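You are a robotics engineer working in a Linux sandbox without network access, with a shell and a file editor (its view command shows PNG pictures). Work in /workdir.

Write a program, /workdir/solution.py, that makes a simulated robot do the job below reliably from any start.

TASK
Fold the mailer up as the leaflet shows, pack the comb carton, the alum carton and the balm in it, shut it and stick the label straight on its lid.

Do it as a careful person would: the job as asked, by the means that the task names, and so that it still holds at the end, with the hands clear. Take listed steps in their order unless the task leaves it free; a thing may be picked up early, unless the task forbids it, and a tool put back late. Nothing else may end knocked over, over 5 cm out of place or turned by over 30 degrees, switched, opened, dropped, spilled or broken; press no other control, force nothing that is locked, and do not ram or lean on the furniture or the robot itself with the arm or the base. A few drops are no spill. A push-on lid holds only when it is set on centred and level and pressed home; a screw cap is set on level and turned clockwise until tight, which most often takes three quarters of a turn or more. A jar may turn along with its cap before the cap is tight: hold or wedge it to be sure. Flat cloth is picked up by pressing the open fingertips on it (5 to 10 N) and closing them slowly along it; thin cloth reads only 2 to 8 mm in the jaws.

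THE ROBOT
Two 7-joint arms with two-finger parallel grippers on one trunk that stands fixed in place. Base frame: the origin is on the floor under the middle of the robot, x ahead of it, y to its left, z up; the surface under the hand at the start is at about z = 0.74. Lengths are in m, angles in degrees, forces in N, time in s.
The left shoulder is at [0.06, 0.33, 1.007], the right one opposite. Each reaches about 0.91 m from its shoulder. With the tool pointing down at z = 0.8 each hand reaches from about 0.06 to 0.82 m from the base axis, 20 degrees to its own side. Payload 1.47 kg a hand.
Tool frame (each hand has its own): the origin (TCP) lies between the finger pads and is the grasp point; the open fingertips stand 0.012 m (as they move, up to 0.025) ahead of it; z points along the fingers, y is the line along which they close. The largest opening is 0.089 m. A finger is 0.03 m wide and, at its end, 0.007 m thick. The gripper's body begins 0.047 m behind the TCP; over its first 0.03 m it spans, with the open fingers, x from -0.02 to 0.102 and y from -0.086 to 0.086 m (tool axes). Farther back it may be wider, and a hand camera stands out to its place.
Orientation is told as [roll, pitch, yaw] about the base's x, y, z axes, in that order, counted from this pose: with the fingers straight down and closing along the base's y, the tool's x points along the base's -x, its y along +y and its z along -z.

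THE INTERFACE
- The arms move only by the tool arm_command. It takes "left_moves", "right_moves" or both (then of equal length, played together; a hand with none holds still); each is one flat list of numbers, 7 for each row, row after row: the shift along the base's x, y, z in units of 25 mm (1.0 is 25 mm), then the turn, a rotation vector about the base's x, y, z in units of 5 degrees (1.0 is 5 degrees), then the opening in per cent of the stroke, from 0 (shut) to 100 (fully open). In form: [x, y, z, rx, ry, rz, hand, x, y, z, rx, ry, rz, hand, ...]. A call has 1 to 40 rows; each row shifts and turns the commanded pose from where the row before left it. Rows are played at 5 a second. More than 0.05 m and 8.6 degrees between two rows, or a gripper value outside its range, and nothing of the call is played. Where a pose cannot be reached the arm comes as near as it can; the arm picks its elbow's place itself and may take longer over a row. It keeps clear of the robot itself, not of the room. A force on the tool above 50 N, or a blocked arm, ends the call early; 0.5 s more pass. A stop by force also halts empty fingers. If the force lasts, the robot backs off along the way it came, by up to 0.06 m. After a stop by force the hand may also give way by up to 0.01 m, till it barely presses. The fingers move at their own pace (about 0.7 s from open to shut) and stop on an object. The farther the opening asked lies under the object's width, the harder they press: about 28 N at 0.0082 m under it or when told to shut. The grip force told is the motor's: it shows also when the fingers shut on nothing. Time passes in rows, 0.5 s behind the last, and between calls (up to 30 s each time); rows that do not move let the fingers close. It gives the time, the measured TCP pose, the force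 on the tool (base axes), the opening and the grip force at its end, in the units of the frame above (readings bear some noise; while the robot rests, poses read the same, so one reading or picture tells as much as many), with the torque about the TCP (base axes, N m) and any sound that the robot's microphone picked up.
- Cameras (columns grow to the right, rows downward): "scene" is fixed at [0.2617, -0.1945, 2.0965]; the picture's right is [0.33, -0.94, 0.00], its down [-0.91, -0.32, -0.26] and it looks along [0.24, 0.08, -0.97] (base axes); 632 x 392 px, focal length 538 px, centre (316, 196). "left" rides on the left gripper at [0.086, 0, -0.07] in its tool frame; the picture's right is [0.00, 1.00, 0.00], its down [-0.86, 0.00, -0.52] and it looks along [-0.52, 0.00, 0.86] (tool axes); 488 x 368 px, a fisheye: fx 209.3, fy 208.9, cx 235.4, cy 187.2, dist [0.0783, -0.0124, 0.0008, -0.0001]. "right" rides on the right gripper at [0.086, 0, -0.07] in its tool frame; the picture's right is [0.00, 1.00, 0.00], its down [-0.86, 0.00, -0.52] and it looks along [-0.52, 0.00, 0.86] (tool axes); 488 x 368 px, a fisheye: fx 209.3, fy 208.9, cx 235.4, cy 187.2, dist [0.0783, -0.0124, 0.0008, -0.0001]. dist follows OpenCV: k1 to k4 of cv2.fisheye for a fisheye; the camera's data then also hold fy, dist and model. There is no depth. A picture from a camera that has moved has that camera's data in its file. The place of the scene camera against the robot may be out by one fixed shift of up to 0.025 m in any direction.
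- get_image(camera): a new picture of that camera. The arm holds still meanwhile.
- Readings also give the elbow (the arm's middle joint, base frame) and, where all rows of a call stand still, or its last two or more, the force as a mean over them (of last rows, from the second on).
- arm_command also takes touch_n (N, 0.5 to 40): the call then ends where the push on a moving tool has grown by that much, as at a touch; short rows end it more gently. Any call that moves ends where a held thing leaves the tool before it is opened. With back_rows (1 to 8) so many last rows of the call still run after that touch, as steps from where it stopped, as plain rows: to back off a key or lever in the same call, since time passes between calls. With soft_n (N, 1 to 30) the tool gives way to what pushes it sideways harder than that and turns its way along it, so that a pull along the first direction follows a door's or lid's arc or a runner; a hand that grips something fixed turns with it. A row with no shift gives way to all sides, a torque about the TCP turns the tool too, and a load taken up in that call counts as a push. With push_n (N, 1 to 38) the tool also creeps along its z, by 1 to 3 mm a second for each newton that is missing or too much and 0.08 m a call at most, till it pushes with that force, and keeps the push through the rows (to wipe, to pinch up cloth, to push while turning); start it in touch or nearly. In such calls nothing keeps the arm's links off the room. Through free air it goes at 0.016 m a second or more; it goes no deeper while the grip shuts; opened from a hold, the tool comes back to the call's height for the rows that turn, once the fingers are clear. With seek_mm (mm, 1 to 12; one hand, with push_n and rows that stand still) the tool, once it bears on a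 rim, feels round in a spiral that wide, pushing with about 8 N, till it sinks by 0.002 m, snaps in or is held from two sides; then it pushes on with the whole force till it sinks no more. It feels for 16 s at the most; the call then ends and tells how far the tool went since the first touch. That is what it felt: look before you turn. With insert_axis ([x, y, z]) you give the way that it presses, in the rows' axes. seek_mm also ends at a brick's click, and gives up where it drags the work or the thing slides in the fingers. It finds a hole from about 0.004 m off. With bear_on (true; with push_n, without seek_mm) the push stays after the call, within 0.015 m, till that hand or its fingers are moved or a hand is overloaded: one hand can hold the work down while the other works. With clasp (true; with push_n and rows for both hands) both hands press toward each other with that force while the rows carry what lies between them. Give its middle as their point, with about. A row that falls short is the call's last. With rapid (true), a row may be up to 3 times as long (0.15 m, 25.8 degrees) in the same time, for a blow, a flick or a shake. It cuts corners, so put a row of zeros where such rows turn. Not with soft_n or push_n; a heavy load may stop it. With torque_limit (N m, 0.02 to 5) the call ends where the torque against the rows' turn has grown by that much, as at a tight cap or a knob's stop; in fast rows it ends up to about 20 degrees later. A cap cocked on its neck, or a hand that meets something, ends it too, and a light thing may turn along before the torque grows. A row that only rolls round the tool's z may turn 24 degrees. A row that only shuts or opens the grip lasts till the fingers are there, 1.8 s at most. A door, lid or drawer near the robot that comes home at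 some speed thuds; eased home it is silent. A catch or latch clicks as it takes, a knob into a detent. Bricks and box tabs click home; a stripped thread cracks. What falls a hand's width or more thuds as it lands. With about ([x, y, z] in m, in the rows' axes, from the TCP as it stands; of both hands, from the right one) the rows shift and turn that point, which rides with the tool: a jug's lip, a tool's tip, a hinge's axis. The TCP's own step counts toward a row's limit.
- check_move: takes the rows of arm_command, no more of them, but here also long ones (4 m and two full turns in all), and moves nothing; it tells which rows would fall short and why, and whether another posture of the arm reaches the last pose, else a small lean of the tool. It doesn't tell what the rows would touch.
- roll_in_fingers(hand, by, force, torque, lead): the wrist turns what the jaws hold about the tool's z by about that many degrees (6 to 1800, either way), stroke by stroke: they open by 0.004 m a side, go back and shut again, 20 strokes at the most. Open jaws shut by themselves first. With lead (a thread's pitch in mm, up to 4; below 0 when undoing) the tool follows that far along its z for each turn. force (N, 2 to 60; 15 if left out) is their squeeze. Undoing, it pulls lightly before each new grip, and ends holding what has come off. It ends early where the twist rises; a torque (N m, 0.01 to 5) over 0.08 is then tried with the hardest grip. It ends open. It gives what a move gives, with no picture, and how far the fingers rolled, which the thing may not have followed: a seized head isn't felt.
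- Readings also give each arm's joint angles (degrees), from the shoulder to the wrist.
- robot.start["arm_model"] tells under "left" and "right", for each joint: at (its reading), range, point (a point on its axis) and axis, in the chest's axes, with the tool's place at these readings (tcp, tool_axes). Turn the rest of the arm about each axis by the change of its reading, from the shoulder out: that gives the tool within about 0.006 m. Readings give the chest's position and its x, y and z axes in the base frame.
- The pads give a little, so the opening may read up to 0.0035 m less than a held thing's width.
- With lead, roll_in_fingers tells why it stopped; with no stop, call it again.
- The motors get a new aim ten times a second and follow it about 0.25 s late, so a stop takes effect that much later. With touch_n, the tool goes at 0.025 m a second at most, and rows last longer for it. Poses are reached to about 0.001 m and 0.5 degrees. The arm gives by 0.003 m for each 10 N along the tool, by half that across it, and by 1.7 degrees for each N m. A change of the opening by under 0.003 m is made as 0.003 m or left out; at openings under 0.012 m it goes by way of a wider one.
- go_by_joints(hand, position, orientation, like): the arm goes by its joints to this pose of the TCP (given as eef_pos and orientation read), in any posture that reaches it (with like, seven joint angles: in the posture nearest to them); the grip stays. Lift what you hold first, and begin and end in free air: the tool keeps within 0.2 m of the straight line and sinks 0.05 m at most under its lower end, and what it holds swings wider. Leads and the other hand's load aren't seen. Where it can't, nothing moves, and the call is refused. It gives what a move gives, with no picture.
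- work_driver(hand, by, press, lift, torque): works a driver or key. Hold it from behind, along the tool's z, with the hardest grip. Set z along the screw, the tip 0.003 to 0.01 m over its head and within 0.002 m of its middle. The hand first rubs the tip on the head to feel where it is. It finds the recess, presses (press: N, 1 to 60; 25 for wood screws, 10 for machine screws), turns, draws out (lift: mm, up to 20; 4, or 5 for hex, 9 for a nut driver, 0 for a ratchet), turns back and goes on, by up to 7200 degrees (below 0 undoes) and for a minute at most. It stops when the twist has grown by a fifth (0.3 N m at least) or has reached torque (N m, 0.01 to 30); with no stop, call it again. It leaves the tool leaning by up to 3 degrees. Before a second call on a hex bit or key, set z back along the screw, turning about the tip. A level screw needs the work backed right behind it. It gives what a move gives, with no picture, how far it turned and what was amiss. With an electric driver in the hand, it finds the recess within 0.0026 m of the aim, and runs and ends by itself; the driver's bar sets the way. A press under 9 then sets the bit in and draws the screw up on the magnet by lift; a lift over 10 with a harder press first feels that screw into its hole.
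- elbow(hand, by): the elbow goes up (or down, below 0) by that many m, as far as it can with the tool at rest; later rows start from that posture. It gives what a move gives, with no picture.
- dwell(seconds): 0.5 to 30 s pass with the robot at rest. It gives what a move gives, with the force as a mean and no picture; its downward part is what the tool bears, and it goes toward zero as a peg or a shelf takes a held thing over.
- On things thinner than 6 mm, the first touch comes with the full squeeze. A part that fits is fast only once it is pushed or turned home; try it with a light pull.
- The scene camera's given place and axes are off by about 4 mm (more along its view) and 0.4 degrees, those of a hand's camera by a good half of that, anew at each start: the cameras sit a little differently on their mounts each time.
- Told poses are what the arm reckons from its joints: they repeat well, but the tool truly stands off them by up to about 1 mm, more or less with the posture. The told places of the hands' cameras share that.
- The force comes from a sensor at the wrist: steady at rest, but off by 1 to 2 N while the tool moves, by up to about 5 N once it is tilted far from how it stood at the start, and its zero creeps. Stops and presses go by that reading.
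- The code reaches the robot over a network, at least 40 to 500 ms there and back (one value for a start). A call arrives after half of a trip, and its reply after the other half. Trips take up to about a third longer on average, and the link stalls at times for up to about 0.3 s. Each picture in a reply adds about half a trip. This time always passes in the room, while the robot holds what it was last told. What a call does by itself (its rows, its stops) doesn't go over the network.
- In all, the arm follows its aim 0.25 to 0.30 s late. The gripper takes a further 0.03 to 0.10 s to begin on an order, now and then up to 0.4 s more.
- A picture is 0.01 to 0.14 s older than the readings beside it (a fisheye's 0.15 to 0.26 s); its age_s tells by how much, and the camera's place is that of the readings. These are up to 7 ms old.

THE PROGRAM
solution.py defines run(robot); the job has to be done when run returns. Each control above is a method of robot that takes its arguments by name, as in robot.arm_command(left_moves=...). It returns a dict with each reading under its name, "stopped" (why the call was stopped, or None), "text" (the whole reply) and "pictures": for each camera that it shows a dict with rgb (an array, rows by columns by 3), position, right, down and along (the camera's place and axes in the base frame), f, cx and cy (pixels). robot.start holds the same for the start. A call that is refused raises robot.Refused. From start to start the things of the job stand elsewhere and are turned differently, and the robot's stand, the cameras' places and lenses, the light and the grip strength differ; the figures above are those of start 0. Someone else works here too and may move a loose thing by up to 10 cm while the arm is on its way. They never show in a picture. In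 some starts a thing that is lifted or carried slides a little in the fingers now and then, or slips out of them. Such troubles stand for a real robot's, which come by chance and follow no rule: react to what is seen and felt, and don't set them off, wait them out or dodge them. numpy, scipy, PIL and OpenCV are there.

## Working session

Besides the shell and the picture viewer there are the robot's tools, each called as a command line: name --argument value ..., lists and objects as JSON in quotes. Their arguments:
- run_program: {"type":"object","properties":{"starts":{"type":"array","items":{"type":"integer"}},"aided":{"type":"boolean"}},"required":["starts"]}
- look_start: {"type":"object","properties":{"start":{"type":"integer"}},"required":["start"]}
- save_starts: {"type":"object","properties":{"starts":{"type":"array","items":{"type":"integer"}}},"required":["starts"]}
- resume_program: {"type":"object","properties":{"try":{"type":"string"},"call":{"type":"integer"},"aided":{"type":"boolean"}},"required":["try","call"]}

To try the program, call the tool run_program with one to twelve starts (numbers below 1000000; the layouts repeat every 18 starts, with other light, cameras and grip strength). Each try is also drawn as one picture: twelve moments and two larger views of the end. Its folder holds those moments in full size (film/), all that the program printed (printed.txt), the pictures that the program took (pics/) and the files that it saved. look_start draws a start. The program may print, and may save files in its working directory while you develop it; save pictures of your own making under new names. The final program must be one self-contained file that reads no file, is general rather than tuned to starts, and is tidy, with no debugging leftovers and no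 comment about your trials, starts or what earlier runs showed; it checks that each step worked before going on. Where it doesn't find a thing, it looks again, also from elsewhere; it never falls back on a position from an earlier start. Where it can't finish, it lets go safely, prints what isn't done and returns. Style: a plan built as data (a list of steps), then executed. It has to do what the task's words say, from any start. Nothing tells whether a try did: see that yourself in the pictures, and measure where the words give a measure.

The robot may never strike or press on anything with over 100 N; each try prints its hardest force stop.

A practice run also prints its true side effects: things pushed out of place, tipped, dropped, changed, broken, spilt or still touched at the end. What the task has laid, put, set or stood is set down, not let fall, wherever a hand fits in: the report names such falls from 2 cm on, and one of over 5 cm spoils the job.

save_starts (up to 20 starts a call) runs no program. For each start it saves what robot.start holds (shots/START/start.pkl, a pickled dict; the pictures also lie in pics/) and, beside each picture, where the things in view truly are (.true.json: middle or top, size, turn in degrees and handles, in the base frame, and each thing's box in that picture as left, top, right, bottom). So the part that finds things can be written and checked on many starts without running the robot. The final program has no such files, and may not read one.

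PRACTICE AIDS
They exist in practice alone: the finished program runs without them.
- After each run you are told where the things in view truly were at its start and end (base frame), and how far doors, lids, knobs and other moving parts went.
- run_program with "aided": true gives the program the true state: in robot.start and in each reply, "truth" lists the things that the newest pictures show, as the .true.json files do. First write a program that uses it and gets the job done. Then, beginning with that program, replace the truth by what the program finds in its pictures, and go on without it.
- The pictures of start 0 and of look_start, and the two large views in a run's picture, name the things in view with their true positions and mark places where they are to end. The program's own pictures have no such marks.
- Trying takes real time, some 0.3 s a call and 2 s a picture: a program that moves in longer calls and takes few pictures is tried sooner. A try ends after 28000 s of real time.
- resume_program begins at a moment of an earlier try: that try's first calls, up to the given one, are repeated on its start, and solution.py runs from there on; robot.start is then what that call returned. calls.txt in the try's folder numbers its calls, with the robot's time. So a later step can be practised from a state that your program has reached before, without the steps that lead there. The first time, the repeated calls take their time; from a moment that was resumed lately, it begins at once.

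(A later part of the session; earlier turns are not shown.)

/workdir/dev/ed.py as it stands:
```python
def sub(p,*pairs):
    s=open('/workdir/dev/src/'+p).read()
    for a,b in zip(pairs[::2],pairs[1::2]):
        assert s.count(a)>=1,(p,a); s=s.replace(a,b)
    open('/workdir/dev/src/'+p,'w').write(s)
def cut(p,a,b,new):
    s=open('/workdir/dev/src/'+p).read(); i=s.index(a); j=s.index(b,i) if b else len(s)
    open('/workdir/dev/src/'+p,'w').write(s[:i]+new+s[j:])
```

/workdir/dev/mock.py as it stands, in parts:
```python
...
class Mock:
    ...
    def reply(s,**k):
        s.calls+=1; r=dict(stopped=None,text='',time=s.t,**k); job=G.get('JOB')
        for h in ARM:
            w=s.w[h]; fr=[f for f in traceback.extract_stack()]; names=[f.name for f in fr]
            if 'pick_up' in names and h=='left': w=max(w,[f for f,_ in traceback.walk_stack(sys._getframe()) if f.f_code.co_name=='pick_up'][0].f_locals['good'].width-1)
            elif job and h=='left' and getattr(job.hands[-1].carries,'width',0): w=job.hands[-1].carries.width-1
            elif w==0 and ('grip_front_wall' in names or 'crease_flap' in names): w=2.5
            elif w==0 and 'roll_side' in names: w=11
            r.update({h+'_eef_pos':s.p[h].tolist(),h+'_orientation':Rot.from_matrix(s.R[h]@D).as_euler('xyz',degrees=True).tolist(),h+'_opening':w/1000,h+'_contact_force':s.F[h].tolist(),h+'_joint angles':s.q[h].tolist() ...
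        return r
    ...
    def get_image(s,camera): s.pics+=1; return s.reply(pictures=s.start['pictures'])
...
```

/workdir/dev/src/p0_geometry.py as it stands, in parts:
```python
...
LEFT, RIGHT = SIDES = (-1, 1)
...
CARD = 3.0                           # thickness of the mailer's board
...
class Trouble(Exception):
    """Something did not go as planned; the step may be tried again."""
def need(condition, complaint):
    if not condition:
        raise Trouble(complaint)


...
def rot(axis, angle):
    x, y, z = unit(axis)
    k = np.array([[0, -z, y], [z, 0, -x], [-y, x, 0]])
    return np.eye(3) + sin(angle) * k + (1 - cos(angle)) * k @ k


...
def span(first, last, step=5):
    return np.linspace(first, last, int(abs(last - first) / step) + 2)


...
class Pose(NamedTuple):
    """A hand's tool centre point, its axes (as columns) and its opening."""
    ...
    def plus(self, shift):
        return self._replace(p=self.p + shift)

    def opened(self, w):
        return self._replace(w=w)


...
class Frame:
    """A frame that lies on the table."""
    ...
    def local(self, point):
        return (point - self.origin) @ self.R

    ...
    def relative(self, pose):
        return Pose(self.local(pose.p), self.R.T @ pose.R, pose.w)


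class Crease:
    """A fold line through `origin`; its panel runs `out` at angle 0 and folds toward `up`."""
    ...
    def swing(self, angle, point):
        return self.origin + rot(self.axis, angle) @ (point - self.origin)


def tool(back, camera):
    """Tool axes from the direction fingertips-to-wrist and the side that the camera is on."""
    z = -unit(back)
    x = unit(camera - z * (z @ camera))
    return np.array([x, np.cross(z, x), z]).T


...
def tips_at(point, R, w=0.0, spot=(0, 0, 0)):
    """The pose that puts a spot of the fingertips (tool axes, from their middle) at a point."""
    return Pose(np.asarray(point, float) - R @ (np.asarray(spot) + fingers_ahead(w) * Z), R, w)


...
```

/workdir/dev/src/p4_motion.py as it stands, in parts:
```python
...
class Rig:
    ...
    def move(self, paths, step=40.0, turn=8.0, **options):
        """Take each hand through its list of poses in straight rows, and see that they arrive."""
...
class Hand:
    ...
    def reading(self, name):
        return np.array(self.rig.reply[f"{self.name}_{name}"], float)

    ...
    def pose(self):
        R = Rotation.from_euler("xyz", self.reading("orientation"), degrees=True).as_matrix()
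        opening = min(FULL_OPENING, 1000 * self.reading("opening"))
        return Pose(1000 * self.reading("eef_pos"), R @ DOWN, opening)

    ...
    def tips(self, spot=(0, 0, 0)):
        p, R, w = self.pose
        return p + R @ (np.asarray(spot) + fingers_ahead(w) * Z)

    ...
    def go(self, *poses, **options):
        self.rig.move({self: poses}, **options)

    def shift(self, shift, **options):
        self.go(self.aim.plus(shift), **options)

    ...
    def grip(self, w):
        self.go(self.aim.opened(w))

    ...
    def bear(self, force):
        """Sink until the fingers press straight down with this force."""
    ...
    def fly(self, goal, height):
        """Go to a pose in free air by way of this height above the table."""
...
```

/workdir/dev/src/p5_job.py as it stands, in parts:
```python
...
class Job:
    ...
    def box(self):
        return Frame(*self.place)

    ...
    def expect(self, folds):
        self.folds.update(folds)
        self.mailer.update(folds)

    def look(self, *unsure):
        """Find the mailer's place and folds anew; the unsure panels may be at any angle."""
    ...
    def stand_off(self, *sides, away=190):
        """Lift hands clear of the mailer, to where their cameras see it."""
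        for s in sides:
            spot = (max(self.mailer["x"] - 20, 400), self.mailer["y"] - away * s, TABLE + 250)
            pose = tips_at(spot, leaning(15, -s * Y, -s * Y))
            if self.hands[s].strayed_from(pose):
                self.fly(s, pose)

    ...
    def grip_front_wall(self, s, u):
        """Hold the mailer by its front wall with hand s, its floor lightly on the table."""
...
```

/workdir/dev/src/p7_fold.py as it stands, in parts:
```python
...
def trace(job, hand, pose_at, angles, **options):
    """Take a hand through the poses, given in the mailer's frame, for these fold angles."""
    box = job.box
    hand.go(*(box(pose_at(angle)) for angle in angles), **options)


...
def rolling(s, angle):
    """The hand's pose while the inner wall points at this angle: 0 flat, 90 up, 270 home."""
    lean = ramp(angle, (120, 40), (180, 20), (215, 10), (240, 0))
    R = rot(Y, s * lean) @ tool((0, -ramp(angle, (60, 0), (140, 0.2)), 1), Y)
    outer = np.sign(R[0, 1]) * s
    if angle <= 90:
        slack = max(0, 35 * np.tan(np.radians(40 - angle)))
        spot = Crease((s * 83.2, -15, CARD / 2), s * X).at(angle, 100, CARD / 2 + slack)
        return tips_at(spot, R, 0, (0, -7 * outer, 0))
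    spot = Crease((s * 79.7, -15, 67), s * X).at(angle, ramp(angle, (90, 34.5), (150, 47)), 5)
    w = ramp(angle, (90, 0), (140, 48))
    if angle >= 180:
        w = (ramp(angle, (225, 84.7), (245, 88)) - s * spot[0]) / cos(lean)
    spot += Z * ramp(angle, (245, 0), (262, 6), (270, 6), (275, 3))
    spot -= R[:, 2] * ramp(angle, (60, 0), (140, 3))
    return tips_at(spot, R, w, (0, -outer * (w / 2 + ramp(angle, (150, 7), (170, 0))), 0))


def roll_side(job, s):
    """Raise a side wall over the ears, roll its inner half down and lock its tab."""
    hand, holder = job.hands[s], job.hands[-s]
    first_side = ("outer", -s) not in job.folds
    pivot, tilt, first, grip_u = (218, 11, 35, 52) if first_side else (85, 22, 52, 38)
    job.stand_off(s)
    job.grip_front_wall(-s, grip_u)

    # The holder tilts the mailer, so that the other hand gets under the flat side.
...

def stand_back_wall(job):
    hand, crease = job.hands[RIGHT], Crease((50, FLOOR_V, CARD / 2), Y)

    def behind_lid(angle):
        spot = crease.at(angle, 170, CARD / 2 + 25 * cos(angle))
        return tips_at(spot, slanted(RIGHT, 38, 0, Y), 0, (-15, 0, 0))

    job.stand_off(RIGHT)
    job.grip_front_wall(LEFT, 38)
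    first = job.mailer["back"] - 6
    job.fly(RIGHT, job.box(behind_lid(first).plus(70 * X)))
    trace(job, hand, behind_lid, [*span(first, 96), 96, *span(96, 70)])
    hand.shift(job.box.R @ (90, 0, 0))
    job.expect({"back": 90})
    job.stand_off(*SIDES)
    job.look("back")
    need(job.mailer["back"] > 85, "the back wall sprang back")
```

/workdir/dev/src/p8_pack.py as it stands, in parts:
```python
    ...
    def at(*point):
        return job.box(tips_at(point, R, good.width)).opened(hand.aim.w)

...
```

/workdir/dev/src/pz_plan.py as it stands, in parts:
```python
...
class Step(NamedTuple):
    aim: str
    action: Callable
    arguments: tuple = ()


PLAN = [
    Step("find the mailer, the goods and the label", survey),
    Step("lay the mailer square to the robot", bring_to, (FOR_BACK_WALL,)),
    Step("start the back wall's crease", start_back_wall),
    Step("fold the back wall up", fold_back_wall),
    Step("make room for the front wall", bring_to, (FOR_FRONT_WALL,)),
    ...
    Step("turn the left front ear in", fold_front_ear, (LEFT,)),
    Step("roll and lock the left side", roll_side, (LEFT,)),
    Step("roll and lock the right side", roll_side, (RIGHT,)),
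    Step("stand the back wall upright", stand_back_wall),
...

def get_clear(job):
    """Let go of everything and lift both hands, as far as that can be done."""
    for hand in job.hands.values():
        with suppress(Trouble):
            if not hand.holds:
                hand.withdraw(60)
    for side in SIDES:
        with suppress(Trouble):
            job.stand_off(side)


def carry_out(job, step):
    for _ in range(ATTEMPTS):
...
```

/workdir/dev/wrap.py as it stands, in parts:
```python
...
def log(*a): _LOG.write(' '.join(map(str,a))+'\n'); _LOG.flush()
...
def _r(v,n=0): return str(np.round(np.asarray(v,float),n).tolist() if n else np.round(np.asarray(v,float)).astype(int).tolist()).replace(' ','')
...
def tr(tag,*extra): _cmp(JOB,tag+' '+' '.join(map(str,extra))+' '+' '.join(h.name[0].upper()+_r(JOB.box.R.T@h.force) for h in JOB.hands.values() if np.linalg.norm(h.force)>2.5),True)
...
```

View /workdir/runs/054_start17/film.png

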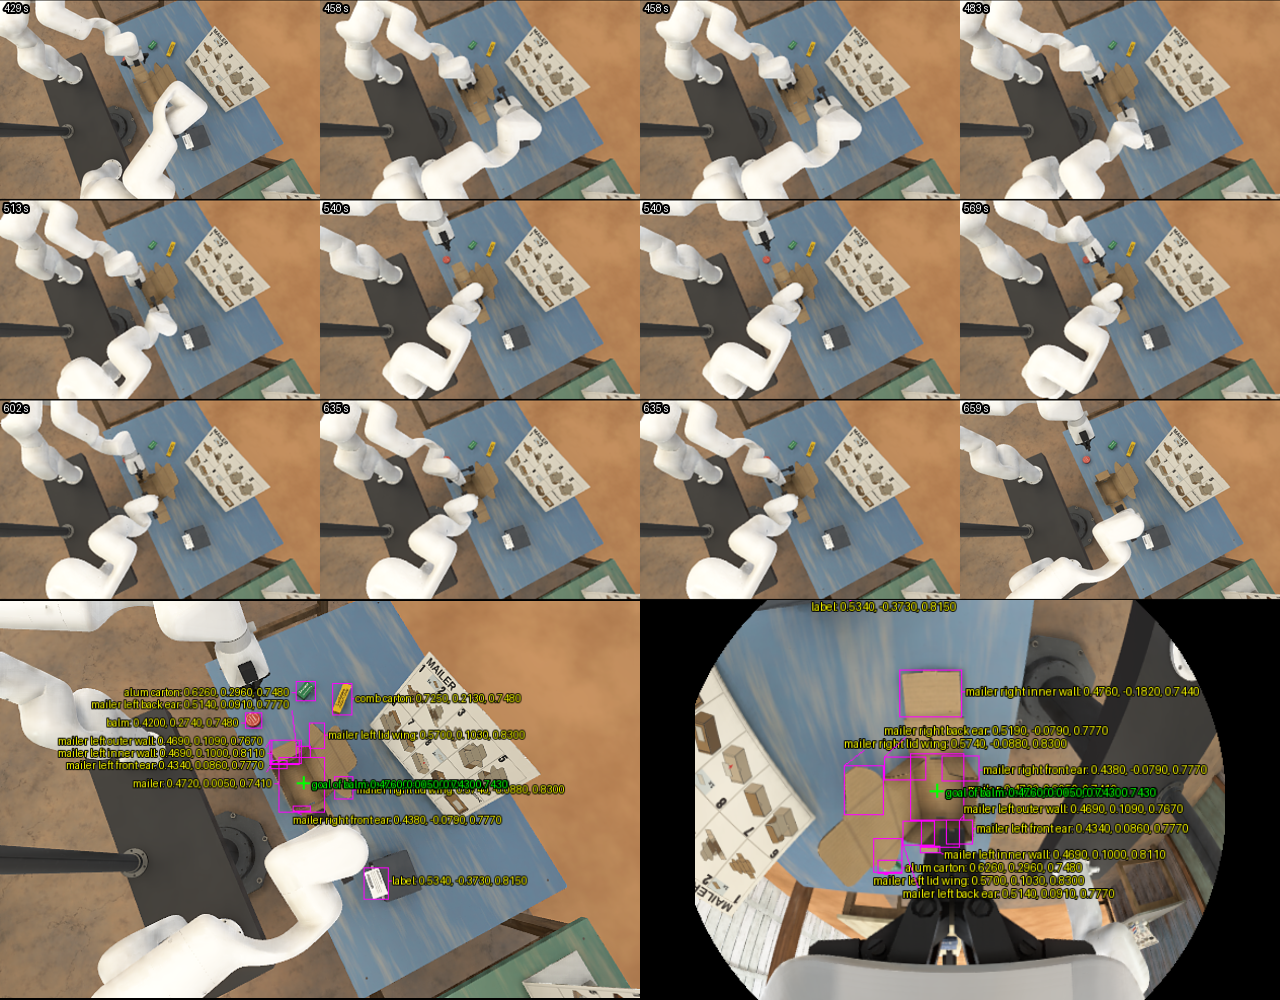

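```bash
cd /workdir/dev; cat st2.py st3.py | cut -c1-330; grep -n "def take" -A12 st*.py | cut -c1-260 | head -30; grep -h "held thing" ../runs/054_start17/log.txt | cut -c1-40 | tr '\n' ' '
```

```text
def Whold(s,w=0,u=52):
    """s: side of the holder"""
    R=tool([s*sind(15),0,cosd(15)],[s,0,0]); return O.W([s*u,-43.5,30],R,w)
def ori(s,a,f,tw): return Rot.from_rotvec([f,s*a,0],degrees=True).as_matrix()@rot(Z,s*tw)@tool(Z,-Y)
def blade(R,c,n):
    P=np.array([[x,y,z] for x in (-15,15) for y,z in ((-7,0),(7,0),(-13,-11),(13,-11))])@R.T
    return O.W(c-n*(P@n).max(),R)
def Wear(s,e,t,wall):
    R=ori(s,38,np.interp(t,[40,90],[0,12]),-90) if e>0 else ori(s,35,0,-90)
    Gw=Hinge([s*80,e*43.5,1.5],e*Y); G=Hinge(Gw.at(wall,26 if e>0 else 34,0),s*X,Gw.into(wall))
    r=np.interp(t,[0,45,90,140],[29,34,33,28]) if e>0 else 28
    y=np.sign(R[1,1])*e*np.interp(t,[75,105],[-7,7])
    return O.W(G.at(t,r,1.5+4*abs(cosd(t))*(t>90)),R,0,(15,y,0))
def lifted(W,d): return (W[0]+d,W[1],W[2])
def Wside(s,t):
    """t: direction of the inner wall, 0 flat, 90 up, 270 home"""
    tau=np.interp(t,[0,120,180,215,240],[40,40,20,10,0]); R=rot(Y,s*tau)@tool([0,-np.interp(t,[60,140],[0,.2]),1],Y); y=np.sign(R[0,1])*s
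    if t<=90:
        G=Hinge([s*83.2,-15,1.5],s*X); r=100; gap=max(0,(135-r)*np.tan(np.radians(40-t)))
        return O.W(G.at(t,r,1.5+gap),R,0,(0,-7*y,0))
    G=Hinge([s*79.7,-15,67],s*X); p=G.at(t,np.interp(t,[90,150],[34.5,47]),5); k=np.interp(t,[150,170],[7,0])
    w=np.interp(t,[90,140],[0,48]) if t<140 else max(48*(t<180),(np.interp(t,[225,245],[84.7,88])-s*p[0])/cosd(tau))
    p[2]+=np.interp(t,[245,262,270,275],[0,6,6,3])
    return O.W(p+R[:,2]*-3*np.clip((t-60)/80,0,1),R,w,(0,-(w/2+k)*y,0))
def rolled(W,s,piv,a):
    G=Hinge([-s*piv,0,0],s*X); return (G.turn(a,W[0]),rot(G.ax,a)@W[1],W[2])
def take(b,s,u=52):
    h=H[s>0]; M=b.frame()
    b.fly(h,M.T(lifted(Whold(s,44,u),[0,-6,45])),900); b.go(h,M.T(lifted(Whold(s,44,u),[0,-6,0])))
    b.go(h,M.T(Whold(s,14,u))); b.grip(h,0); b.st(f'grip {b.gap(h)}')
    b.go(h,*[STILL]*6,push_n=4,insert_axis=[0,0,-1]); b.st('down','scene')
def ears(b,s):
    h=H[s>0]; M=b.frame()
    for e,wall,top in ((1,67,145),(-1,90,166)):
        W=lambda t:M.T(Wear(s,e,t,wall)); p=lifted(W(-20),M.R@[0,e*10,0])
        b.fly(h,lifted(p,M.R@[s*35,0,60]),900); b.go(h,p); b.st('behind')
        for a,c in ((-20,30),(30,60),(60,90),(90,top)): b.go(h,*[W(t) for t in span(a,c,10)],STILL); b.st(f'{c}')
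        b.go(h,*[W(t) for t in span(top,top/2,15)]); b.by(h,M.R@[s*40,0,60]); b.st('rel')
def side(b,s):
    h,g=H[s>0],H[s<0]; M=b.frame(); piv,a=(218,11) if s<0 else (85,22)
    P=(M.inv(b.p[g]),M.R.T@b.R[g],0); W=lambda t:M.T(Wside(s,t)); t0=35 if s<0 else 52
    end=Hinge([-s*piv,0,0],s*X).turn(a,[s*219,-15,0]); R=Wside(s,0)[1]; y=np.sign(R[0,1])*s
    U=lambda du,dz:M.W(end+[s*du,0,dz],R,0,(0,-7*y,0))
    b.fly(h,U(40,10),930); b.go(g,*[M.T(rolled(P,s,piv,k)) for k in span(0,a)]); b.st('rolled',h)
    b.go(h,U(20,-40),U(-12,-42)); b.st('under')
    b.move(**{h:[W(t0)],g:[M.T(P)]},step=8); b.st('flat')
    for a,c in ((t0,60),(60,90),(90,140),(140,180),(180,225),(225,245),(245,255),(255,265),(265,275)):
        b.go(h,*[W(t) for t in span(a,c,8 if c<250 else 3)],STILL); b.st(f'{c} w{b.gap(h):.0f}')
    b.grip(h,0); b.st(f'pinch {b.gap(h)}'); b.pic(g)
    b.grip(h,30); b.st('open'); b.by(h,[0,0,70]); b.st('up',h,'scene')
def left1(b):
    b.fly('left',(np.array([400,270,1000.]),b.R['left'],0)); take(b,1); b.by('right',[0,-40,0],step=10); b.by('right',[-45,0,0],step=10); b.st('moved'); ears(b,-1)
def left2(b): side(b,-1)
def seat(b,s=-1):
    h=H[s>0]; M=b.frame(); R=tool([0,-.1,1],Y)
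    b.grip(h,0); b.go(h,M.W([s*80,-10,80],R),M.W([s*80,-10,72],R)); b.go(h,*[STILL]*8,push_n=10); b.st('seat'); b.leave(h,[0,0,40]); b.st('off')
def upright(b,s=-1):
    h=H[s>0]; M=b.frame(); G=Hinge([s*50,43.5,1.5],Y); R=ori(s,38,0,180)
    W=lambda t:M.W(G.at(t,170,1.5+25*cosd(t)),R,0,(-15,0,0))
    b.fly(h,lifted(W(45),M.R@[s*70,0,0]),960); b.go(h,W(45)); b.st('behind',H[s<0])
    for a,c in ((45,80),(80,96)): b.go(h,*[W(t) for t in span(a,c)],STILL); b.st(f'{c}')
    b.go(h,*[W(t) for t in span(96,45)]); b.st('rel'); b.by(h,M.R@[s*70,0,0]); b.st('','scene')
st2.py:27:def take(b,s,u=52):
st2.py-28-    h=H[s>0]; M=b.frame()
st2.py-29-    b.fly(h,M.T(lifted(Whold(s,44,u),[0,-6,45])),900); b.go(h,M.T(lifted(Whold(s,44,u),[0,-6,0])))
st2.py-30-    b.go(h,M.T(Whold(s,14,u))); b.grip(h,0); b.st(f'grip {b.gap(h)}')
st2.py-31-    b.go(h,*[STILL]*6,push_n=4,insert_axis=[0,0,-1]); b.st('down','scene')
st2.py-32-def ears(b,s):
st2.py-33-    h=H[s>0]; M=b.frame()
st2.py-34-    for e,wall,top in ((1,67,145),(-1,90,166)):
st2.py-35-        W=lambda t:M.T(Wear(s,e,t,wall)); p=lifted(W(-20),M.R@[0,e*10,0])
st2.py-36-        b.fly(h,lifted(p,M.R@[s*35,0,60]),900); b.go(h,p); b.st('behind')
st2.py-37-        for a,c in ((-20,30),(30,60),(60,90),(90,top)): b.go(h,*[W(t) for t in span(a,c,10)],STILL); b.st(f'{c}')
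st2.py-38-        b.go(h,*[W(t) for t in span(top,top/2,15)]); b.by(h,M.R@[s*40,0,60]); b.st('rel')
st2.py-39-def side(b,s):
   stop 337 stopped in row 1 (left hand)    stop 399 stopped in row 1 (right hand 
```

```bash
cd /workdir/runs; grep -l "pinch" */log.txt */printed.txt 2>/dev/null | tr '\n' ' '; echo; for f in $(grep -l "pinch" */log.txt */printed.txt 2>/dev/null | tail -4); do echo "# $f"; grep -B4 -A6 "pinch" $f | cut -c1-170 | head -26; done; grep -rhi "click" */log.txt */printed.txt | cut -c1-150 | sort | uniq -c | head
```

```text
027_start17/log.txt 028_start17/log.txt 029_start17/log.txt 033_start17/log.txt 036_start17/log.txt 
# 028_start17/log.txt
140 w38 [456, -39, 742, -88, 0] fw=90 bw=50 lfe=90 lbe=90 low=90 lwt=37 liw=13 rfe=-13 rwt=1 L[-1.0, 0.0, 1.3] R[1.7, 0.5, 4.9] e -2 -1
180 w50 [456, -39, 741, -88, 0] fw=90 bw=50 lfe=90 lbe=90 low=90 lwt=77 liw=10 rfe=-13 rwt=1 R[1.8, 0.7, 4.4] e -2 -1
225 w38 [456, -39, 741, -88, 0] fw=90 bw=50 lfe=90 lbe=90 low=90 lwt=100 liw=29 rfe=-13 rwt=1 L[-0.8, 0.5, 3.1] R[2.0, 0.5, 4.3] e -4 -1
262 w22 [456, -39, 741, -88, 0] fw=90 bw=50 lfe=90 lbe=90 low=90 lwt=100 liw=59 rfe=-13 rwt=1 L[0.5, -0.3, 9.0] R[1.9, -0.6, 5.5] e -6 -1
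pinch 22.0 [456, -39, 741, -88, 0] fw=90 bw=50 lfe=90 lbe=90 low=90 lwt=100 liw=60 rfe=-13 rwt=1 L[-0.3, -0.6, 9.2] R[1.9, -0.8, 5.7] e -6 -1
[]
open [456, -39, 741, -88, 0] fw=90 bw=50 lfe=89 lbe=89 low=89 lwt=97 liw=56 rfe=-13 rwt=1 L[1.6, -0.4, 0.0] R[1.3, -0.6, 5.8] e -6 -1
up [456, -38, 742, -88, 0] fw=90 bw=50 lfe=87 lbe=57 low=48 lwt=57 liw=33 rfe=-13 rwt=1 R[0.3, 0.3, 4.5] e -2 -1
== end at call 113
# 029_start17/log.txt
245 w32 [456, -39, 742, -88, 0] fw=90 bw=57 lfe=90 lbe=90 low=90 lwt=100 liw=53 rfe=-13 rwt=1 L[1.3, 0.1, 0.9] R[1.4, 0.2, 5.2] e -7 -1
255 w26 [456, -38, 741, -88, 0] fw=90 bw=57 lfe=89 lbe=89 low=90 lwt=99 liw=62 rfe=-13 rwt=1 L[2.8, -0.2, -0.7] R[0.1, 0.8, 5.0] e -7 -1
265 w21 [456, -37, 742, -88, 0] fw=90 bw=57 lfe=89 lbe=89 low=89 lwt=92 liw=72 rfe=-13 rwt=1 L[4.9, -0.7, -0.1] R[-2.8, 0.8, 4.6] e -7 -1
275 w16 [457, -36, 741, -88, 0] fw=90 bw=57 lfe=89 lbe=89 low=89 lwt=77 liw=94 rfe=-13 rwt=1 L[4.6, -1.1, 5.2] R[-4.5, 1.5, 3.4] e -6 -1
pinch 13.6 [457, -36, 741, -88, 0] fw=89 bw=57 lfe=89 lbe=89 low=90 lwt=72 liw=103 rfe=-13 rwt=1 L[2.8, -1.9, 6.4] R[-3.9, 1.0, 3.8] e -6 -1
open [456, -38, 742, -88, 0] fw=90 lfe=89 lbe=89 low=90 lwt=79 liw=100 rfe=-13 rwt=1 R[0.3, 0.1, 5.1] e -7 -1
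up [456, -38, 742, -88, 0] fw=90 lfe=89 lbe=89 low=90 lwt=80 liw=99 rfe=-13 rwt=1 R[1.5, -0.4, 6.0] e -2 -1
== end at call 117
# 033_start17/log.txt
245 w33 [462, 2, 741, -88, 0] fw=90 bw=59 lfe=89 lbe=89 low=89 lwt=99 liw=56 rfe=87 rbe=77 L[1.6, 0.5, 0.6] R[0.3, -0.0, 3.5] e -5 -7
255 w26 [462, 3, 742, -88, 0] fw=90 bw=59 lfe=89 lbe=89 low=89 lwt=98 liw=63 rfe=87 rbe=77 L[3.5, 0.1, -0.8] R[-0.7, 0.0, 3.2] e -5 -7
265 w21 [462, 5, 742, -88, 1] fw=90 bw=59 lfe=89 lbe=89 low=89 lwt=89 liw=76 rfe=87 rbe=77 L[5.0, 0.0, 0.0] R[-3.1, -0.3, 2.9] e -4 -7
275 w12 [462, 5, 741, -88, 0] fw=90 lfe=89 lbe=89 low=90 lwt=70 liw=107 rfe=87 rbe=77 rwt=1 L[2.4, -1.8, 6.0] R[-4.3, 0.8, 1.5] e -4 -7
pinch 9.299999999999999 [463, 4, 741, -88, 0] fw=90 lfe=89 lbe=90 low=90 lwt=71 liw=109 rfe=87 rbe=77 rwt=1 L[1.8, -2.9, 6.6] R[-3.2, 0.9, 1.8] e -4 -7
open [462, 2, 742, -88, 0] fw=90 lfe=89 lbe=89 low=90 lwt=79 liw=100 rfe=87 rbe=77 rwt=1 R[-0.3, 0.3, 3.2] e -4 -7
up [462, 2, 742, -88, 0] fw=90 lfe=89 lbe=89 low=90 lwt=80 liw=99 rfe=87 rbe=77 rwt=1 R[0.5, 0.2, 3.0] e 0 -7
[]
seat [462, 2, 741, -88, 0] fw=90 lfe=90 lbe=90 low=90 lwt=84 liw=95 rfe=87 rbe=77 L[-0.0, -3.0, 9.3] R[0.9, 0.4, 3.5] e -3 -7
[]
off [462, 2, 742, -88, 0] fw=90 lfe=89 lbe=89 low=90 lwt=84 liw=95 rfe=87 rbe=77 rwt=1 R[0.6, 0.6, 2.9] e -1 -7
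--
245 w33 [462, 2, 742, -88, 0] fw=90 lbe=89 low=90 lwt=84 liw=95 rfe=89 rbe=89 row=89 rwt=98 riw=54 L[0.2, -0.7, 4.2] R[-0.4, -0.7, 1.7] e -6 0
255 w26 [462, 1, 741, -88, 0] fw=90 lbe=89 low=90 lwt=84 liw=95 rfe=89 rbe=89 row=89 rwt=98 riw=63 L[1.4, -0.7, 4.4] R[-1.8, -1.0, -0.2] e -6 0
265 w21 [462, -1, 742, -88, 0] fw=90 lbe=89 low=90 lwt=84 liw=95 rfe=89 rbe=89 row=89 rwt=92 riw=72 L[4.7, -0.6, 2.7] R[-4.6, -0.7, -0.1] e -6 0
275 w15 [462, -1, 741, -88, 0] fw=90 lbe=89 low=90 lwt=84 liw=95 rfe=89 rbe=89 row=89 rwt=75 riw=97 L[5.7, -0.2, 2.8] R[-5.0, -2.3, 7.1] e -6 0
pinch 15.2 [462, -1, 741, -88, 0] fw=90 lbe=89 low=90 lwt=84 liw=95 rfe=89 rbe=89 row=89 rwt=75 riw=97 L[5.5, 0.3, 1.5] R[-4.4, -3.0, 8.1] e -6 0
open [462, 1, 742, -88, 0] fw=90 bw=59 lbe=89 low=90 lwt=84 liw=95 rfe=89 rbe=89 row=90 rwt=80 riw=99 L[1.0, -0.5, 3.7] e -6 0
up [462, 2, 742, -88, 0] fw=90 bw=59 lbe=89 low=90 lwt=84 liw=95 rfe=89 rbe=89 rlw=1 row=90 rwt=80 riw=99 L[0.1, -0.9, 4.5] e -6 0 heard: click
[]
seat [462, 2, 741, -88, 0] fw=90 bw=59 lbe=89 low=90 lwt=84 liw=95 rbe=90 rlw=1 row=90 rwt=86 riw=93 L[0.5, -0.3, 4.0] R[1.4, -3.0, 9.2] e -6 0
[]
off [462, 2, 742, -88, 0] fw=90 bw=59 lbe=89 low=90 lwt=84 liw=95 rbe=89 rlw=1 row=90 rwt=86 riw=93 L[0.5, -0.3, 4.2] e -6 0
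# 036_start17/log.txt
61 w32 468,8,741,-89,0 llw=50 R[2,-2,18]
110.0 w40 467,8,742,-89,0 llw=118 rlw=-2 R[3,-2,18]
150.0 w21 468,8,742,-89,0 l=-2 llw=158 R[2,-1,18]
175.0 w8 470,8,742,-90,0 llw=172 L[-2,-3,0] R[3,-1,17]
pinch 7.7 470,8,742,-90,0  R[2,-1,18]
rel 470,8,741,-90,0 llw=102 R[3,-1,18]
 470,8,741,-91,0 
  elbow left -21 -> -2 [9.5, -16.5, 6.8, 129.9, 25.9, 63.0, 93.8]
hold 470,7,741,-91,0  L[-2,-1,15]
behind 470,7,741,-91,0  L[-2,-2,18] R[2,1,1]
60.0 w0 467,6,742,-93,1 l=5 rlw=46 L[-3,-2,18] R[4,2,1]
61 w32 467,6,741,-93,0 rlw=50 L[-1,-3,18] R[4,2,2]
110.0 w38 466,5,741,-94,0 l=2 rlw=118 L[-1,-3,18] R[3,1,2]
150.0 w20 466,5,742,-94,0 l=-2 rlw=156 L[-1,-2,18] R[3,0,0]
175.0 w8 467,5,741,-93,0 rlw=172 L[-1,-2,18]
pinch 7.7 467,5,741,-93,0  L[-1,-2,18]
rel 467,5,741,-93,0 lfe=90 rlw=102 L[-1,-2,18]
== end at call 347
      1 up [462, 2, 742, -88, 0] fw=90 bw=59 lbe=89 low=90 lwt=84 liw=95 rfe=89 rbe=89 rlw=1 row=90 rwt=80 riw=99 L[0.1, -0.9, 4.5] e -6 0 heard: click
```

```bash
cd /workdir/dev; cat > s/e1.py <<'E'
def ang(tag,s):
    SPY.get_image(camera='right' if s<0 else 'left'); n='left' if s<0 else 'right'; T=SPY.T; m=T['mailer']; h=JOB.hands[s]; B=Frame(m['centre'][0]*1000,m['centre'][1]*1000,m['yaw'])
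    log(tag,'w',round(h.pose.w,1),'gf',h.reading('gripper_force'),*[(round(T[k]['now']) if SPY.at.get(k)==SPY.n else '-') for k in (f'mailer {n} outer wall',f'mailer {n} wall top',f'mailer {n} inner wall')],'tips',_r(B.local(h.tips()),1),'M',_r(JOB.box.local(B.origin)[:2]),_r([B.yaw-JOB.box.yaw],1),*[x.name[0]+_r(JOB.box.R.T@x.force) for x in JOB.hands.values()])
def roll_to(job,s,last):
    hand, holder = job.hands[s], job.hands[-s]
    first_side = ("outer", -s) not in job.folds
    pivot, tilt, first, grip_u = (218, 11, 35, 52) if first_side else (85, 22, 52, 38)
    job.stand_off(s)
    job.grip_front_wall(-s, grip_u)
    edge, R = Crease((-s * pivot, 0, 0), s * X), rolling(s, 0).R
    end = edge.swing(tilt, np.array([s * 219, -15, 0]))
    def under(out, up):
        return job.box(tips_at(end + (s * out, 0, up), R, 0, (0, -7 * s * np.sign(R[0, 1]), 0)))
    def tilted(angle):
        p, R, w = job.box.relative(level)
        return Pose(edge.swing(angle, p), rot(edge.axis, angle) @ R, w)
    level = holder.aim
    job.fly(s, under(40, 10))
    trace(job, holder, tilted, span(0, tilt))
    hand.go(under(20, -40), under(-12, -42))
    job.rig.move({hand: [job.box(rolling(s, first))], holder: [level]}, step=8)
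    for a, b in ((first, 140), (140, last)):
        trace(job, hand, lambda angle: rolling(s, angle), [*span(a, b, 8), b])
def e(job):
    s=LEFT; hand=job.hands[s]; roll_to(job,s,245); ang('245',s); log('@',SPY.n)
    for a,b in ((245,255),(255,265),(265,275)):
        trace(job, hand, lambda angle: rolling(s, angle), [*span(a, b, 3), b]); ang(b,s)
    hand.grip(0); ang('pinch',s)
    hand.go(hand.aim,hand.aim,hand.aim); ang('pinch',s)
    hand.shift(4*Z,step=1); ang('up',s)
    hand.grip(hand.pose.w+4); ang('open',s)
    hand.shift(-14*Z,step=3); ang('deep',s)
    hand.grip(0); ang('pinch',s)
    hand.grip(30); ang('open',s)
PLAN[12]=Step('x',e)
E
./mk run=054_start17 first=12 last=13 tries=1 exp=s/e1.py
```

```text
resume 054_start17 427
```

resume_program --try "054_start17" --call 427 --aided true

```text
start 17: the program ran to its end; ended at 647 s after 31 calls; force stops 0; side effects: order box front is still touched; picture: runs/055_start17/film.png
truly, at the start (base frame, m): mailer middle [0.523, 0.006, 0.741], turned -84.0 degrees; comb carton middle [0.725, 0.213, 0.748], turned 43.0 degrees; mailer inside top [0.527, 0.006, 0.743], turned -84.0 degrees; alum carton middle [0.626, 0.296, 0.748], turned 26.0 degrees; balm middle [0.421, 0.208, 0.748], turned -79.0 degrees; label middle [0.534, -0.373, 0.815], turned -97.0 degrees; mailer left inner wall middle [0.505, 0.192, 0.741], turned to -0.0 degrees (shut 90.0, open 0.0); mailer left wall top middle [0.508, 0.157, 0.741], turned to -0.0 degrees (shut 90.0, open 0.0); mailer left outer wall middle [0.512, 0.121, 0.741], turned to -0.0 degrees (shut 90.0, open 0.0); mailer left front ear middle [0.44, 0.097, 0.741], turned to -0.0 degrees (shut 90.0, open 0.0); mailer left back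 ear middle [0.587, 0.112, 0.741], turned to 0.0 degrees (shut 90.0, open 0.0); mailer right front ear middle [0.459, -0.1, 0.741], turned to -0.0 degrees (shut 90.0, open 0.0); mailer front wall middle [0.448, -0.002, 0.741], turned to 0.0 degrees (shut 90.0, open 0.0); mailer left lid wing middle [0.662, 0.116, 0.741], turned to 0.0 degrees (shut 90.0, open 0.0); mailer right outer wall middle [0.535, -0.109, 0.741], turned to -0.0 degrees (shut 90.0, open 0.0); mailer right wall top middle [0.539, -0.145, 0.741], turned to -0.0 degrees (shut 90.0, open 0.0)
truly, at the end (base frame, m): mailer middle [0.471, 0.005, 0.741], turned -89.0 degrees; comb carton middle [0.725, 0.213, 0.748], turned 43.0 degrees; mailer inside top [0.475, 0.005, 0.743], turned -89.0 degrees; alum carton middle [0.626, 0.296, 0.748], turned 26.0 degrees; balm middle [0.42, 0.274, 0.748], turned -79.0 degrees; label middle [0.534, -0.373, 0.815], turned -97.0 degrees; mailer left front ear middle [0.445, 0.085, 0.772], turned to 89.3 degrees (shut 90.0, open 0.0); mailer left outer wall middle [0.47, 0.089, 0.774], turned to 89.6 degrees (shut 90.0, open 0.0); mailer left inner wall middle [0.47, 0.082, 0.775], turned to 92.4 degrees (shut 90.0, open 0.0); mailer left wall top middle [0.47, 0.085, 0.807], turned to 86.9 degrees (shut 90.0, open 0.0); mailer right front ear middle [0.447, -0.078, 0.772], turned to 80.8 degrees (shut 90.0, open 0.0); mailer front wall middle [0.427, 0.005, 0.774], turned to 89.7 degrees (shut 90.0, open 0.0); mailer left back ear middle [0.514, 0.086, 0.778], turned to 89.1 degrees (shut 90.0, open 0.0); mailer right outer wall middle [0.472, -0.111, 0.742], turned to 0.7 degrees (shut 90.0, open 0.0); mailer right back ear middle [0.517, -0.079, 0.777], turned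 to 73.6 degrees (shut 90.0, open 0.0); mailer right wall top middle [0.473, -0.147, 0.742], turned to 1.0 degrees (shut 90.0, open 0.0)
truly, parts that move: mailer left inner wall turns from 90 (shut) to 0 (open) degrees: -0 at the start, -0 to 109.3 on the way, 92.4 at the end; mailer left wall top turns from 90 (shut) to 0 (open) degrees: -0 at the start, -0.2 to 99.8 on the way, 86.9 at the end; mailer left outer wall turns from 90 (shut) to 0 (open) degrees: -0 at the start, -0 to 90.4 on the way, 89.6 at the end; mailer left front ear turns from 90 (shut) to 0 (open) degrees: -0 at the start, -1 to 90 on the way, 89.3 at the end; mailer left back ear turns from 90 (shut) to 0 (open) degrees: 0 at the start, -1.2 to 90 on the way, 89.1 at the end; mailer right front ear turns from 90 (shut) to 0 (open) degrees: -0 at the start, -1 to 81.3 on the way, 80.8 at the end; mailer front wall turns from 90 (shut) to 0 (open) degrees: 0 at the start, 0 to 90 on the way, 89.7 at the end; mailer left lid wing turns from 90 (shut) to 0 (open) degrees: 0 at the start, -1.8 to 1.1 on the way, 1.1 at the end
```

```bash
cd /workdir/dev; ./last 1
```

```text
# 055_start17
245 w 32.9 gf 0.6 90 100 50 tips [-70.9,-16.6,30.2] M [0,1] [-1.0] l[1,1,1] r[1,0,3]
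@ 438
255 w 25.7 gf 1.6 90 99 59 tips [-73.6,-15.4,30.0] M [-1,0] [-1.0] l[2,1,-1] r[-2,0,2]
265 w 21.7 gf 8.6 89 96 66 tips [-75.2,-14.5,30.1] M [-2,0] [0.0] l[5,1,0] r[-4,1,2]
275 w 20.1 gf 17.5 89 89 76 tips [-75.3,-15.2,29.8] M [-3,0] [-1.0] l[7,-2,5] r[-6,1,1]
pinch w 19.5 gf 17.0 89 89 77 tips [-75.4,-15.2,29.8] M [-3,0] [-1.0] l[7,-2,5] r[-6,1,1]
pinch w 19.5 gf 17.1 89 88 77 tips [-75.4,-15.3,29.8] M [-3,0] [-1.0] l[7,-2,5] r[-6,1,1]
up w 9.6 gf 19.8 90 71 109 tips [-80.5,-14.5,31.0] M [-2,0] [0.0] l[2,0,2] r[-3,1,1]
open w 13.6 gf 0.7 90 80 100 tips [-82.1,-14.1,29.5] M [-1,0] [0.0] l[1,1,-1] r[-2,0,2]
   heard click at 453
deep w 13.6 gf 0.7 90 87 94 tips [-82.4,-13.8,15.8] M [-1,0] [0.0] l[1,1,0] r[-2,0,2]
pinch w 9.6 gf 22.2 90 87 94 tips [-80.8,-14.3,15.8] M [-1,0] [0.0] l[3,1,0] r[-3,0,2]
open w 30.4 gf 0.1 90 87 92 tips [-84.0,-13.9,15.8] M [0,0] [0.0] l[0,1,0] r[-1,0,3]
  458 <12 e @427 [471,5,-89] err [0.2,-0.1,-0.0] fw=90/90 bw=57/56 lfe=89/70 lbe=89/80 low=90/90 lwt=87/86 liw=92/94 rfe=81/80 rbe=74/80
END 458 t 647 max err [0.2,0.1,0.0]
```

```bash
cd /workdir/dev; python - <<'E'
from ed import *
sub('p0_geometry.py','''        return self.origin + rot(self.axis, angle) @ (point - self.origin)
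''','''        return self.origin + rot(self.axis, angle) @ (point - self.origin)

    def carry(self, angle, pose):
        return Pose(self.swing(angle, pose.p), rot(self.axis, angle) @ pose.R, pose.w)
''')
sub('p7_fold.py','(262, 6), (270, 6), (275, 3))','(262, 5))')
cut('p7_fold.py','def roll_side','def stand_back_wall','''def raise_side(job, s):
    """Get a finger under a flat side, while the other hand tilts the mailer, and raise it."""
    hand, holder = job.hands[s], job.hands[-s]
    pivot, tilt, first = (85, 22, 52) if job.mailer.get(("outer", -s), 0) > 45 else (218, 11, 35)
    edge, R, level = Crease((-s * pivot, 0, 0), s * X), rolling(s, 0).R, holder.aim
    end = edge.swing(tilt, np.array([s * 219, -15, 0]))

    def under(out, up):
        return job.box(tips_at(end + (s * out, 0, up), R, 0, (0, -7 * s * np.sign(R[0, 1]), 0)))

    job.fly(s, under(40, 10))
    trace(job, holder, lambda angle: edge.carry(angle, job.box.relative(level)), span(0, tilt))
    hand.go(under(20, -40), under(-12, -42))
    job.rig.move({hand: [job.box(rolling(s, first))], holder: [level]}, step=8)
    job.expect({("outer", s): 50})
    for a, b in ((first, 140), (140, 185)):
        trace(job, hand, lambda angle: rolling(s, angle), [*span(a, b, 8), b])


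def catch_side(job, s):
    """Take a side that has sprung back half way between the fingers, and raise it."""
    hand, crease = job.hands[s], Crease((s * 83.2, 0, CARD / 2), s * X)
    first = job.mailer["outer", s] - 96
    pose = job.box(crease.carry(first, rolling(s, 175)))
    job.fly(s, pose.plus(-50 * pose.R[:, 2]))
    trace(job, hand, lambda angle: crease.carry(angle, rolling(s, 175)), span(first, 0))


def roll_side(job, s):
    """Raise a side wall over the ears, roll its inner half down and lock its tab."""
    hand, outer = job.hands[s], job.mailer.get(("outer", s), 0)
    if outer > 82:
        return
    job.stand_off(s)
    job.grip_front_wall(-s, 38 if job.mailer.get(("outer", -s), 0) > 45 else 52)
    (catch_side if outer > 28 else raise_side)(job, s)
    job.expect({("top", s): 55, ("inner", s): 50})
    for a, b, step in ((185, 245, 8), (245, 268, 3)):
        trace(job, hand, lambda angle: rolling(s, angle), [*span(a, b, step), b])
    for _ in range(3):    # the tab drags on the floor; rising fingers help it along
        hand.grip(0)
        hand.shift(4 * Z, step=1)
        pinched = hand.pose.w
        tr('pinched', pinched)
        hand.grip(pinched + 4)
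        hand.shift(-9 * Z, step=3)
        if pinched < 12:
            break
    hand.go(*[hand.aim.opened(30)] * 2, hand.aim.opened(30).plus(60 * Z))
    need(pinched < 16, "the inner wall stuck on the floor")
    hand.go(*(job.box(tips_at((s * 80, -10, z), tool((0, -0.1, 1), Y))) for z in (85, 85, 70)))
    hand.bear(10)
    hand.shift(40 * Z)
    job.expect({("outer", s): 89.5, ("top", s): 86, ("inner", s): 94})
    job.stand_off(s)
    job.look(("outer", s))
    need(job.mailer["outer", s] > 82, "the side wall did not lock")


''')
sub('pz_plan.py','''    arguments: tuple = ()
''','''    arguments: tuple = ()
    panels: tuple = ()    # those whose fold has to be looked at anew if the step fails
''','''            get_clear(job)
''','''            get_clear(job, step.panels)
''','def get_clear(job):','def get_clear(job, panels):','''"""Let go of everything and lift both hands, as far as that can be done."""''','''"""Let go of everything, lift both hands and look, as far as all that can be done."""''',
'''            job.stand_off(side)
''','''            job.stand_off(side)
    with suppress(Trouble):
        job.look(*panels)
''','roll_side, (LEFT,))','roll_side, (LEFT,), (("outer", LEFT),))','roll_side, (RIGHT,))','roll_side, (RIGHT,), (("outer", RIGHT),))')
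E
cat > s/e1.py <<'E'
def e(job,s):
    global done
    if not done:
        done=1; hand=job.hands[s]; job.stand_off(s); job.grip_front_wall(-s,52); raise_side(job,s); job.expect({("top", s): 55, ("inner", s): 50})
        trace(job, hand, lambda angle: rolling(s, angle), [*span(185,255,8)]); hand.grip(40); hand.shift(60*Z); raise Trouble('test')
    roll_side(job,s)
done=0
PLAN[12]=PLAN[12]._replace(action=e)
E
./mk run=054_start17 first=12 tries=2 exp=s/e1.py
```

```text
resume 054_start17 427
```

resume_program --try "054_start17" --call 427 --aided true

```text
start 17: the program ran to its end; ended at 717 s after 71 calls; force stops 0; side effects: none; picture: runs/056_start17/film.png
truly, at the start (base frame, m): mailer middle [0.523, 0.006, 0.741], turned -84.0 degrees; comb carton middle [0.725, 0.213, 0.748], turned 43.0 degrees; mailer inside top [0.527, 0.006, 0.743], turned -84.0 degrees; alum carton middle [0.626, 0.296, 0.748], turned 26.0 degrees; balm middle [0.421, 0.208, 0.748], turned -79.0 degrees; label middle [0.534, -0.373, 0.815], turned -97.0 degrees; mailer left inner wall middle [0.505, 0.192, 0.741], turned to -0.0 degrees (shut 90.0, open 0.0); mailer left wall top middle [0.508, 0.157, 0.741], turned to -0.0 degrees (shut 90.0, open 0.0); mailer left outer wall middle [0.512, 0.121, 0.741], turned to -0.0 degrees (shut 90.0, open 0.0); mailer left front ear middle [0.44, 0.097, 0.741], turned to -0.0 degrees (shut 90.0, open 0.0); mailer left back ear middle [0.587, 0.112, 0.741], turned to 0.0 degrees (shut 90.0, open 0.0); mailer right front ear middle [0.459, -0.1, 0.741], turned to -0.0 degrees (shut 90.0, open 0.0); mailer front wall middle [0.448, -0.002, 0.741], turned to 0.0 degrees (shut 90.0, open 0.0); mailer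 left lid wing middle [0.662, 0.116, 0.741], turned to 0.0 degrees (shut 90.0, open 0.0); mailer right outer wall middle [0.535, -0.109, 0.741], turned to -0.0 degrees (shut 90.0, open 0.0); mailer right wall top middle [0.539, -0.145, 0.741], turned to -0.0 degrees (shut 90.0, open 0.0)
truly, at the end (base frame, m): mailer middle [0.471, 0.004, 0.741], turned -88.0 degrees; comb carton middle [0.725, 0.213, 0.748], turned 43.0 degrees; mailer inside top [0.475, 0.004, 0.743], turned -88.0 degrees; alum carton middle [0.626, 0.296, 0.748], turned 26.0 degrees; balm middle [0.42, 0.274, 0.748], turned -79.0 degrees; label middle [0.534, -0.373, 0.815], turned -97.0 degrees; mailer left wall top middle [0.468, 0.084, 0.807], turned to 85.3 degrees (shut 90.0, open 0.0); mailer left lid wing middle [0.569, 0.102, 0.83], turned to 1.0 degrees (shut 90.0, open 0.0); mailer right lid wing middle [0.575, -0.089, 0.83], turned to 1.1 degrees (shut 90.0, open 0.0); mailer left outer wall middle [0.468, 0.087, 0.774], turned to 89.6 degrees (shut 90.0, open 0.0); mailer left inner wall middle [0.469, 0.08, 0.775], turned to 94.0 degrees (shut 90.0, open 0.0); mailer right front ear middle [0.448, -0.08, 0.772], turned to 80.7 degrees (shut 90.0, open 0.0); mailer left back ear middle [0.513, 0.085, 0.778], turned to 89.1 degrees (shut 90.0, open 0.0); mailer right back ear middle [0.519, -0.08, 0.777], turned to 73.5 degrees (shut 90.0, open 0.0); mailer right inner wall middle [0.476, -0.183, 0.744], turned to 0.9 degrees (shut 90.0, open 0.0); mailer right wall top middle [0.475, -0.148, 0.742], turned to 0.9 degrees (shut 90.0, open 0.0)
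truly, parts that move: mailer left inner wall turns from 90 (shut) to 0 (open) degrees: -0 at the start, -0 to 110 on the way, 94 at the end; mailer left wall top turns from 90 (shut) to 0 (open) degrees: -0 at the start, -0.2 to 99.2 on the way, 85.3 at the end; mailer left outer wall turns from 90 (shut) to 0 (open) degrees: -0 at the start, -0 to 90.4 on the way, 89.6 at the end; mailer left front ear turns from 90 (shut) to 0 (open) degrees: -0 at the start, -0 to 90.2 on the way, 89.3 at the end; mailer left back ear turns from 90 (shut) to 0 (open) degrees: 0 at the start, 0 to 90 on the way, 89.1 at the end; mailer right front ear turns from 90 (shut) to 0 (open) degrees: -0 at the start, -0 to 80.8 on the way, 80.7 at the end; mailer front wall turns from 90 (shut) to 0 (open) degrees: 0 at the start, 0 to 89.7 on the way, 89.7 at the end; mailer left lid wing turns from 90 (shut) to 0 (open) degrees: 0 at the start, 0 to 1.1 on the way, 1 at the end
```

```bash
cd /workdir/dev; ./last 1 | grep -v "held thing"
```

```text
# 056_start17
PRINT Trying to roll and lock the left side: test.
  452 look 335/0 [470,4,-88] err [-1.0,-1.1,0.8] lfe=85/70 lbe=75/81 low=50/49 lwt=55/57 liw=28/52 rfe=81/80 rbe=74/80
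  457 look 222/0 [471,4,-88] err [0.1,-0.8,0.6] fw=71/72 bw=57/57 lfe=85/70 liw=28/49
  466 look 171/0 [471,4,-88] err [0.3,-0.0,-0.2] fw=90/90 lfe=85/70
  473 pinched 9.6 L[-1,2,-3] R[0,0,3] [471,4,-88] err [0.3,-0.0,-0.2] lfe=89/70 lbe=89/80 low=90/49 lwt=70/55 liw=110/50
   heard click at 477
  487 look 176/0 [471,3,-88] err [0.4,-0.7,-0.3] lfe=89/71 lwt=85/86 liw=94/94
  NEED 487 the side wall did not lock < run:1727 carry_out:1623 e:1739 roll_side:1320
     l [451,200,1013] [0,-15,-90] F [0,0,0] w 0.0 q [10,-15,0,126,16,67,94]
     r [429,-54,792] [0,-15,92] F [0,1,3] w 2.8 q [30,12,5,137,28,25,98]
     ['taken']
PRINT Trying to roll and lock the left side: the side wall did not lock.
  498 look 317/0 [471,3,-88] err [-0.3,-1.4,-0.1] lfe=89/71
  498 <12 e @427 [471,3,-88] err [-0.3,-1.4,-0.1] lfe=89/71
FAILED 12 roll and lock the left side
```

```bash
cd /workdir/dev; python - <<'E'
from ed import *
sub('p7_fold.py','''    job.expect({("outer", s): 89.5, ("top", s): 86, ("inner", s): 94})
    job.stand_off(s)
    job.look(("outer", s))
    need(job.mailer["outer", s] > 82, "the side wall did not lock")
''','''    job.expect(locked)
    job.stand_off(s)
    job.look(("outer", s))
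    need(job.mailer["outer", s] > 70, "the side wall did not lock")
    job.expect(locked)
''','''    if outer > 82:
        return
''','''    locked = {("outer", s): 89.5, ("top", s): 86, ("inner", s): 94, ("front ear", s): 89,
              ("back ear", s): 89, "front": 90}
    if outer > 70:
        return job.expect(locked)
''')
E
cat > s/e1.py <<'E'
def e(job,s):
    global done
    if not done:
        done=1; job.hands[1].holds='grip'; job.hands[1].aim=job.hands[1].pose.opened(0); job.hands[1].aim=job.hands[1].aim.plus(-1*Z); job.hands[-1].aim=job.hands[-1].pose.opened(0); job.expect({"front":90,("outer",-1):89}); job.look()
    roll_side(job,s)
done=0
PLAN[12]=PLAN[12]._replace(action=e)
E
./mk run=056_start17 first=12 tries=2 exp=s/e1.py; sed -i 's/^OFFSET=427/OFFSET=487/' ../solution.py
```

```text
resume 056_start17 427
```

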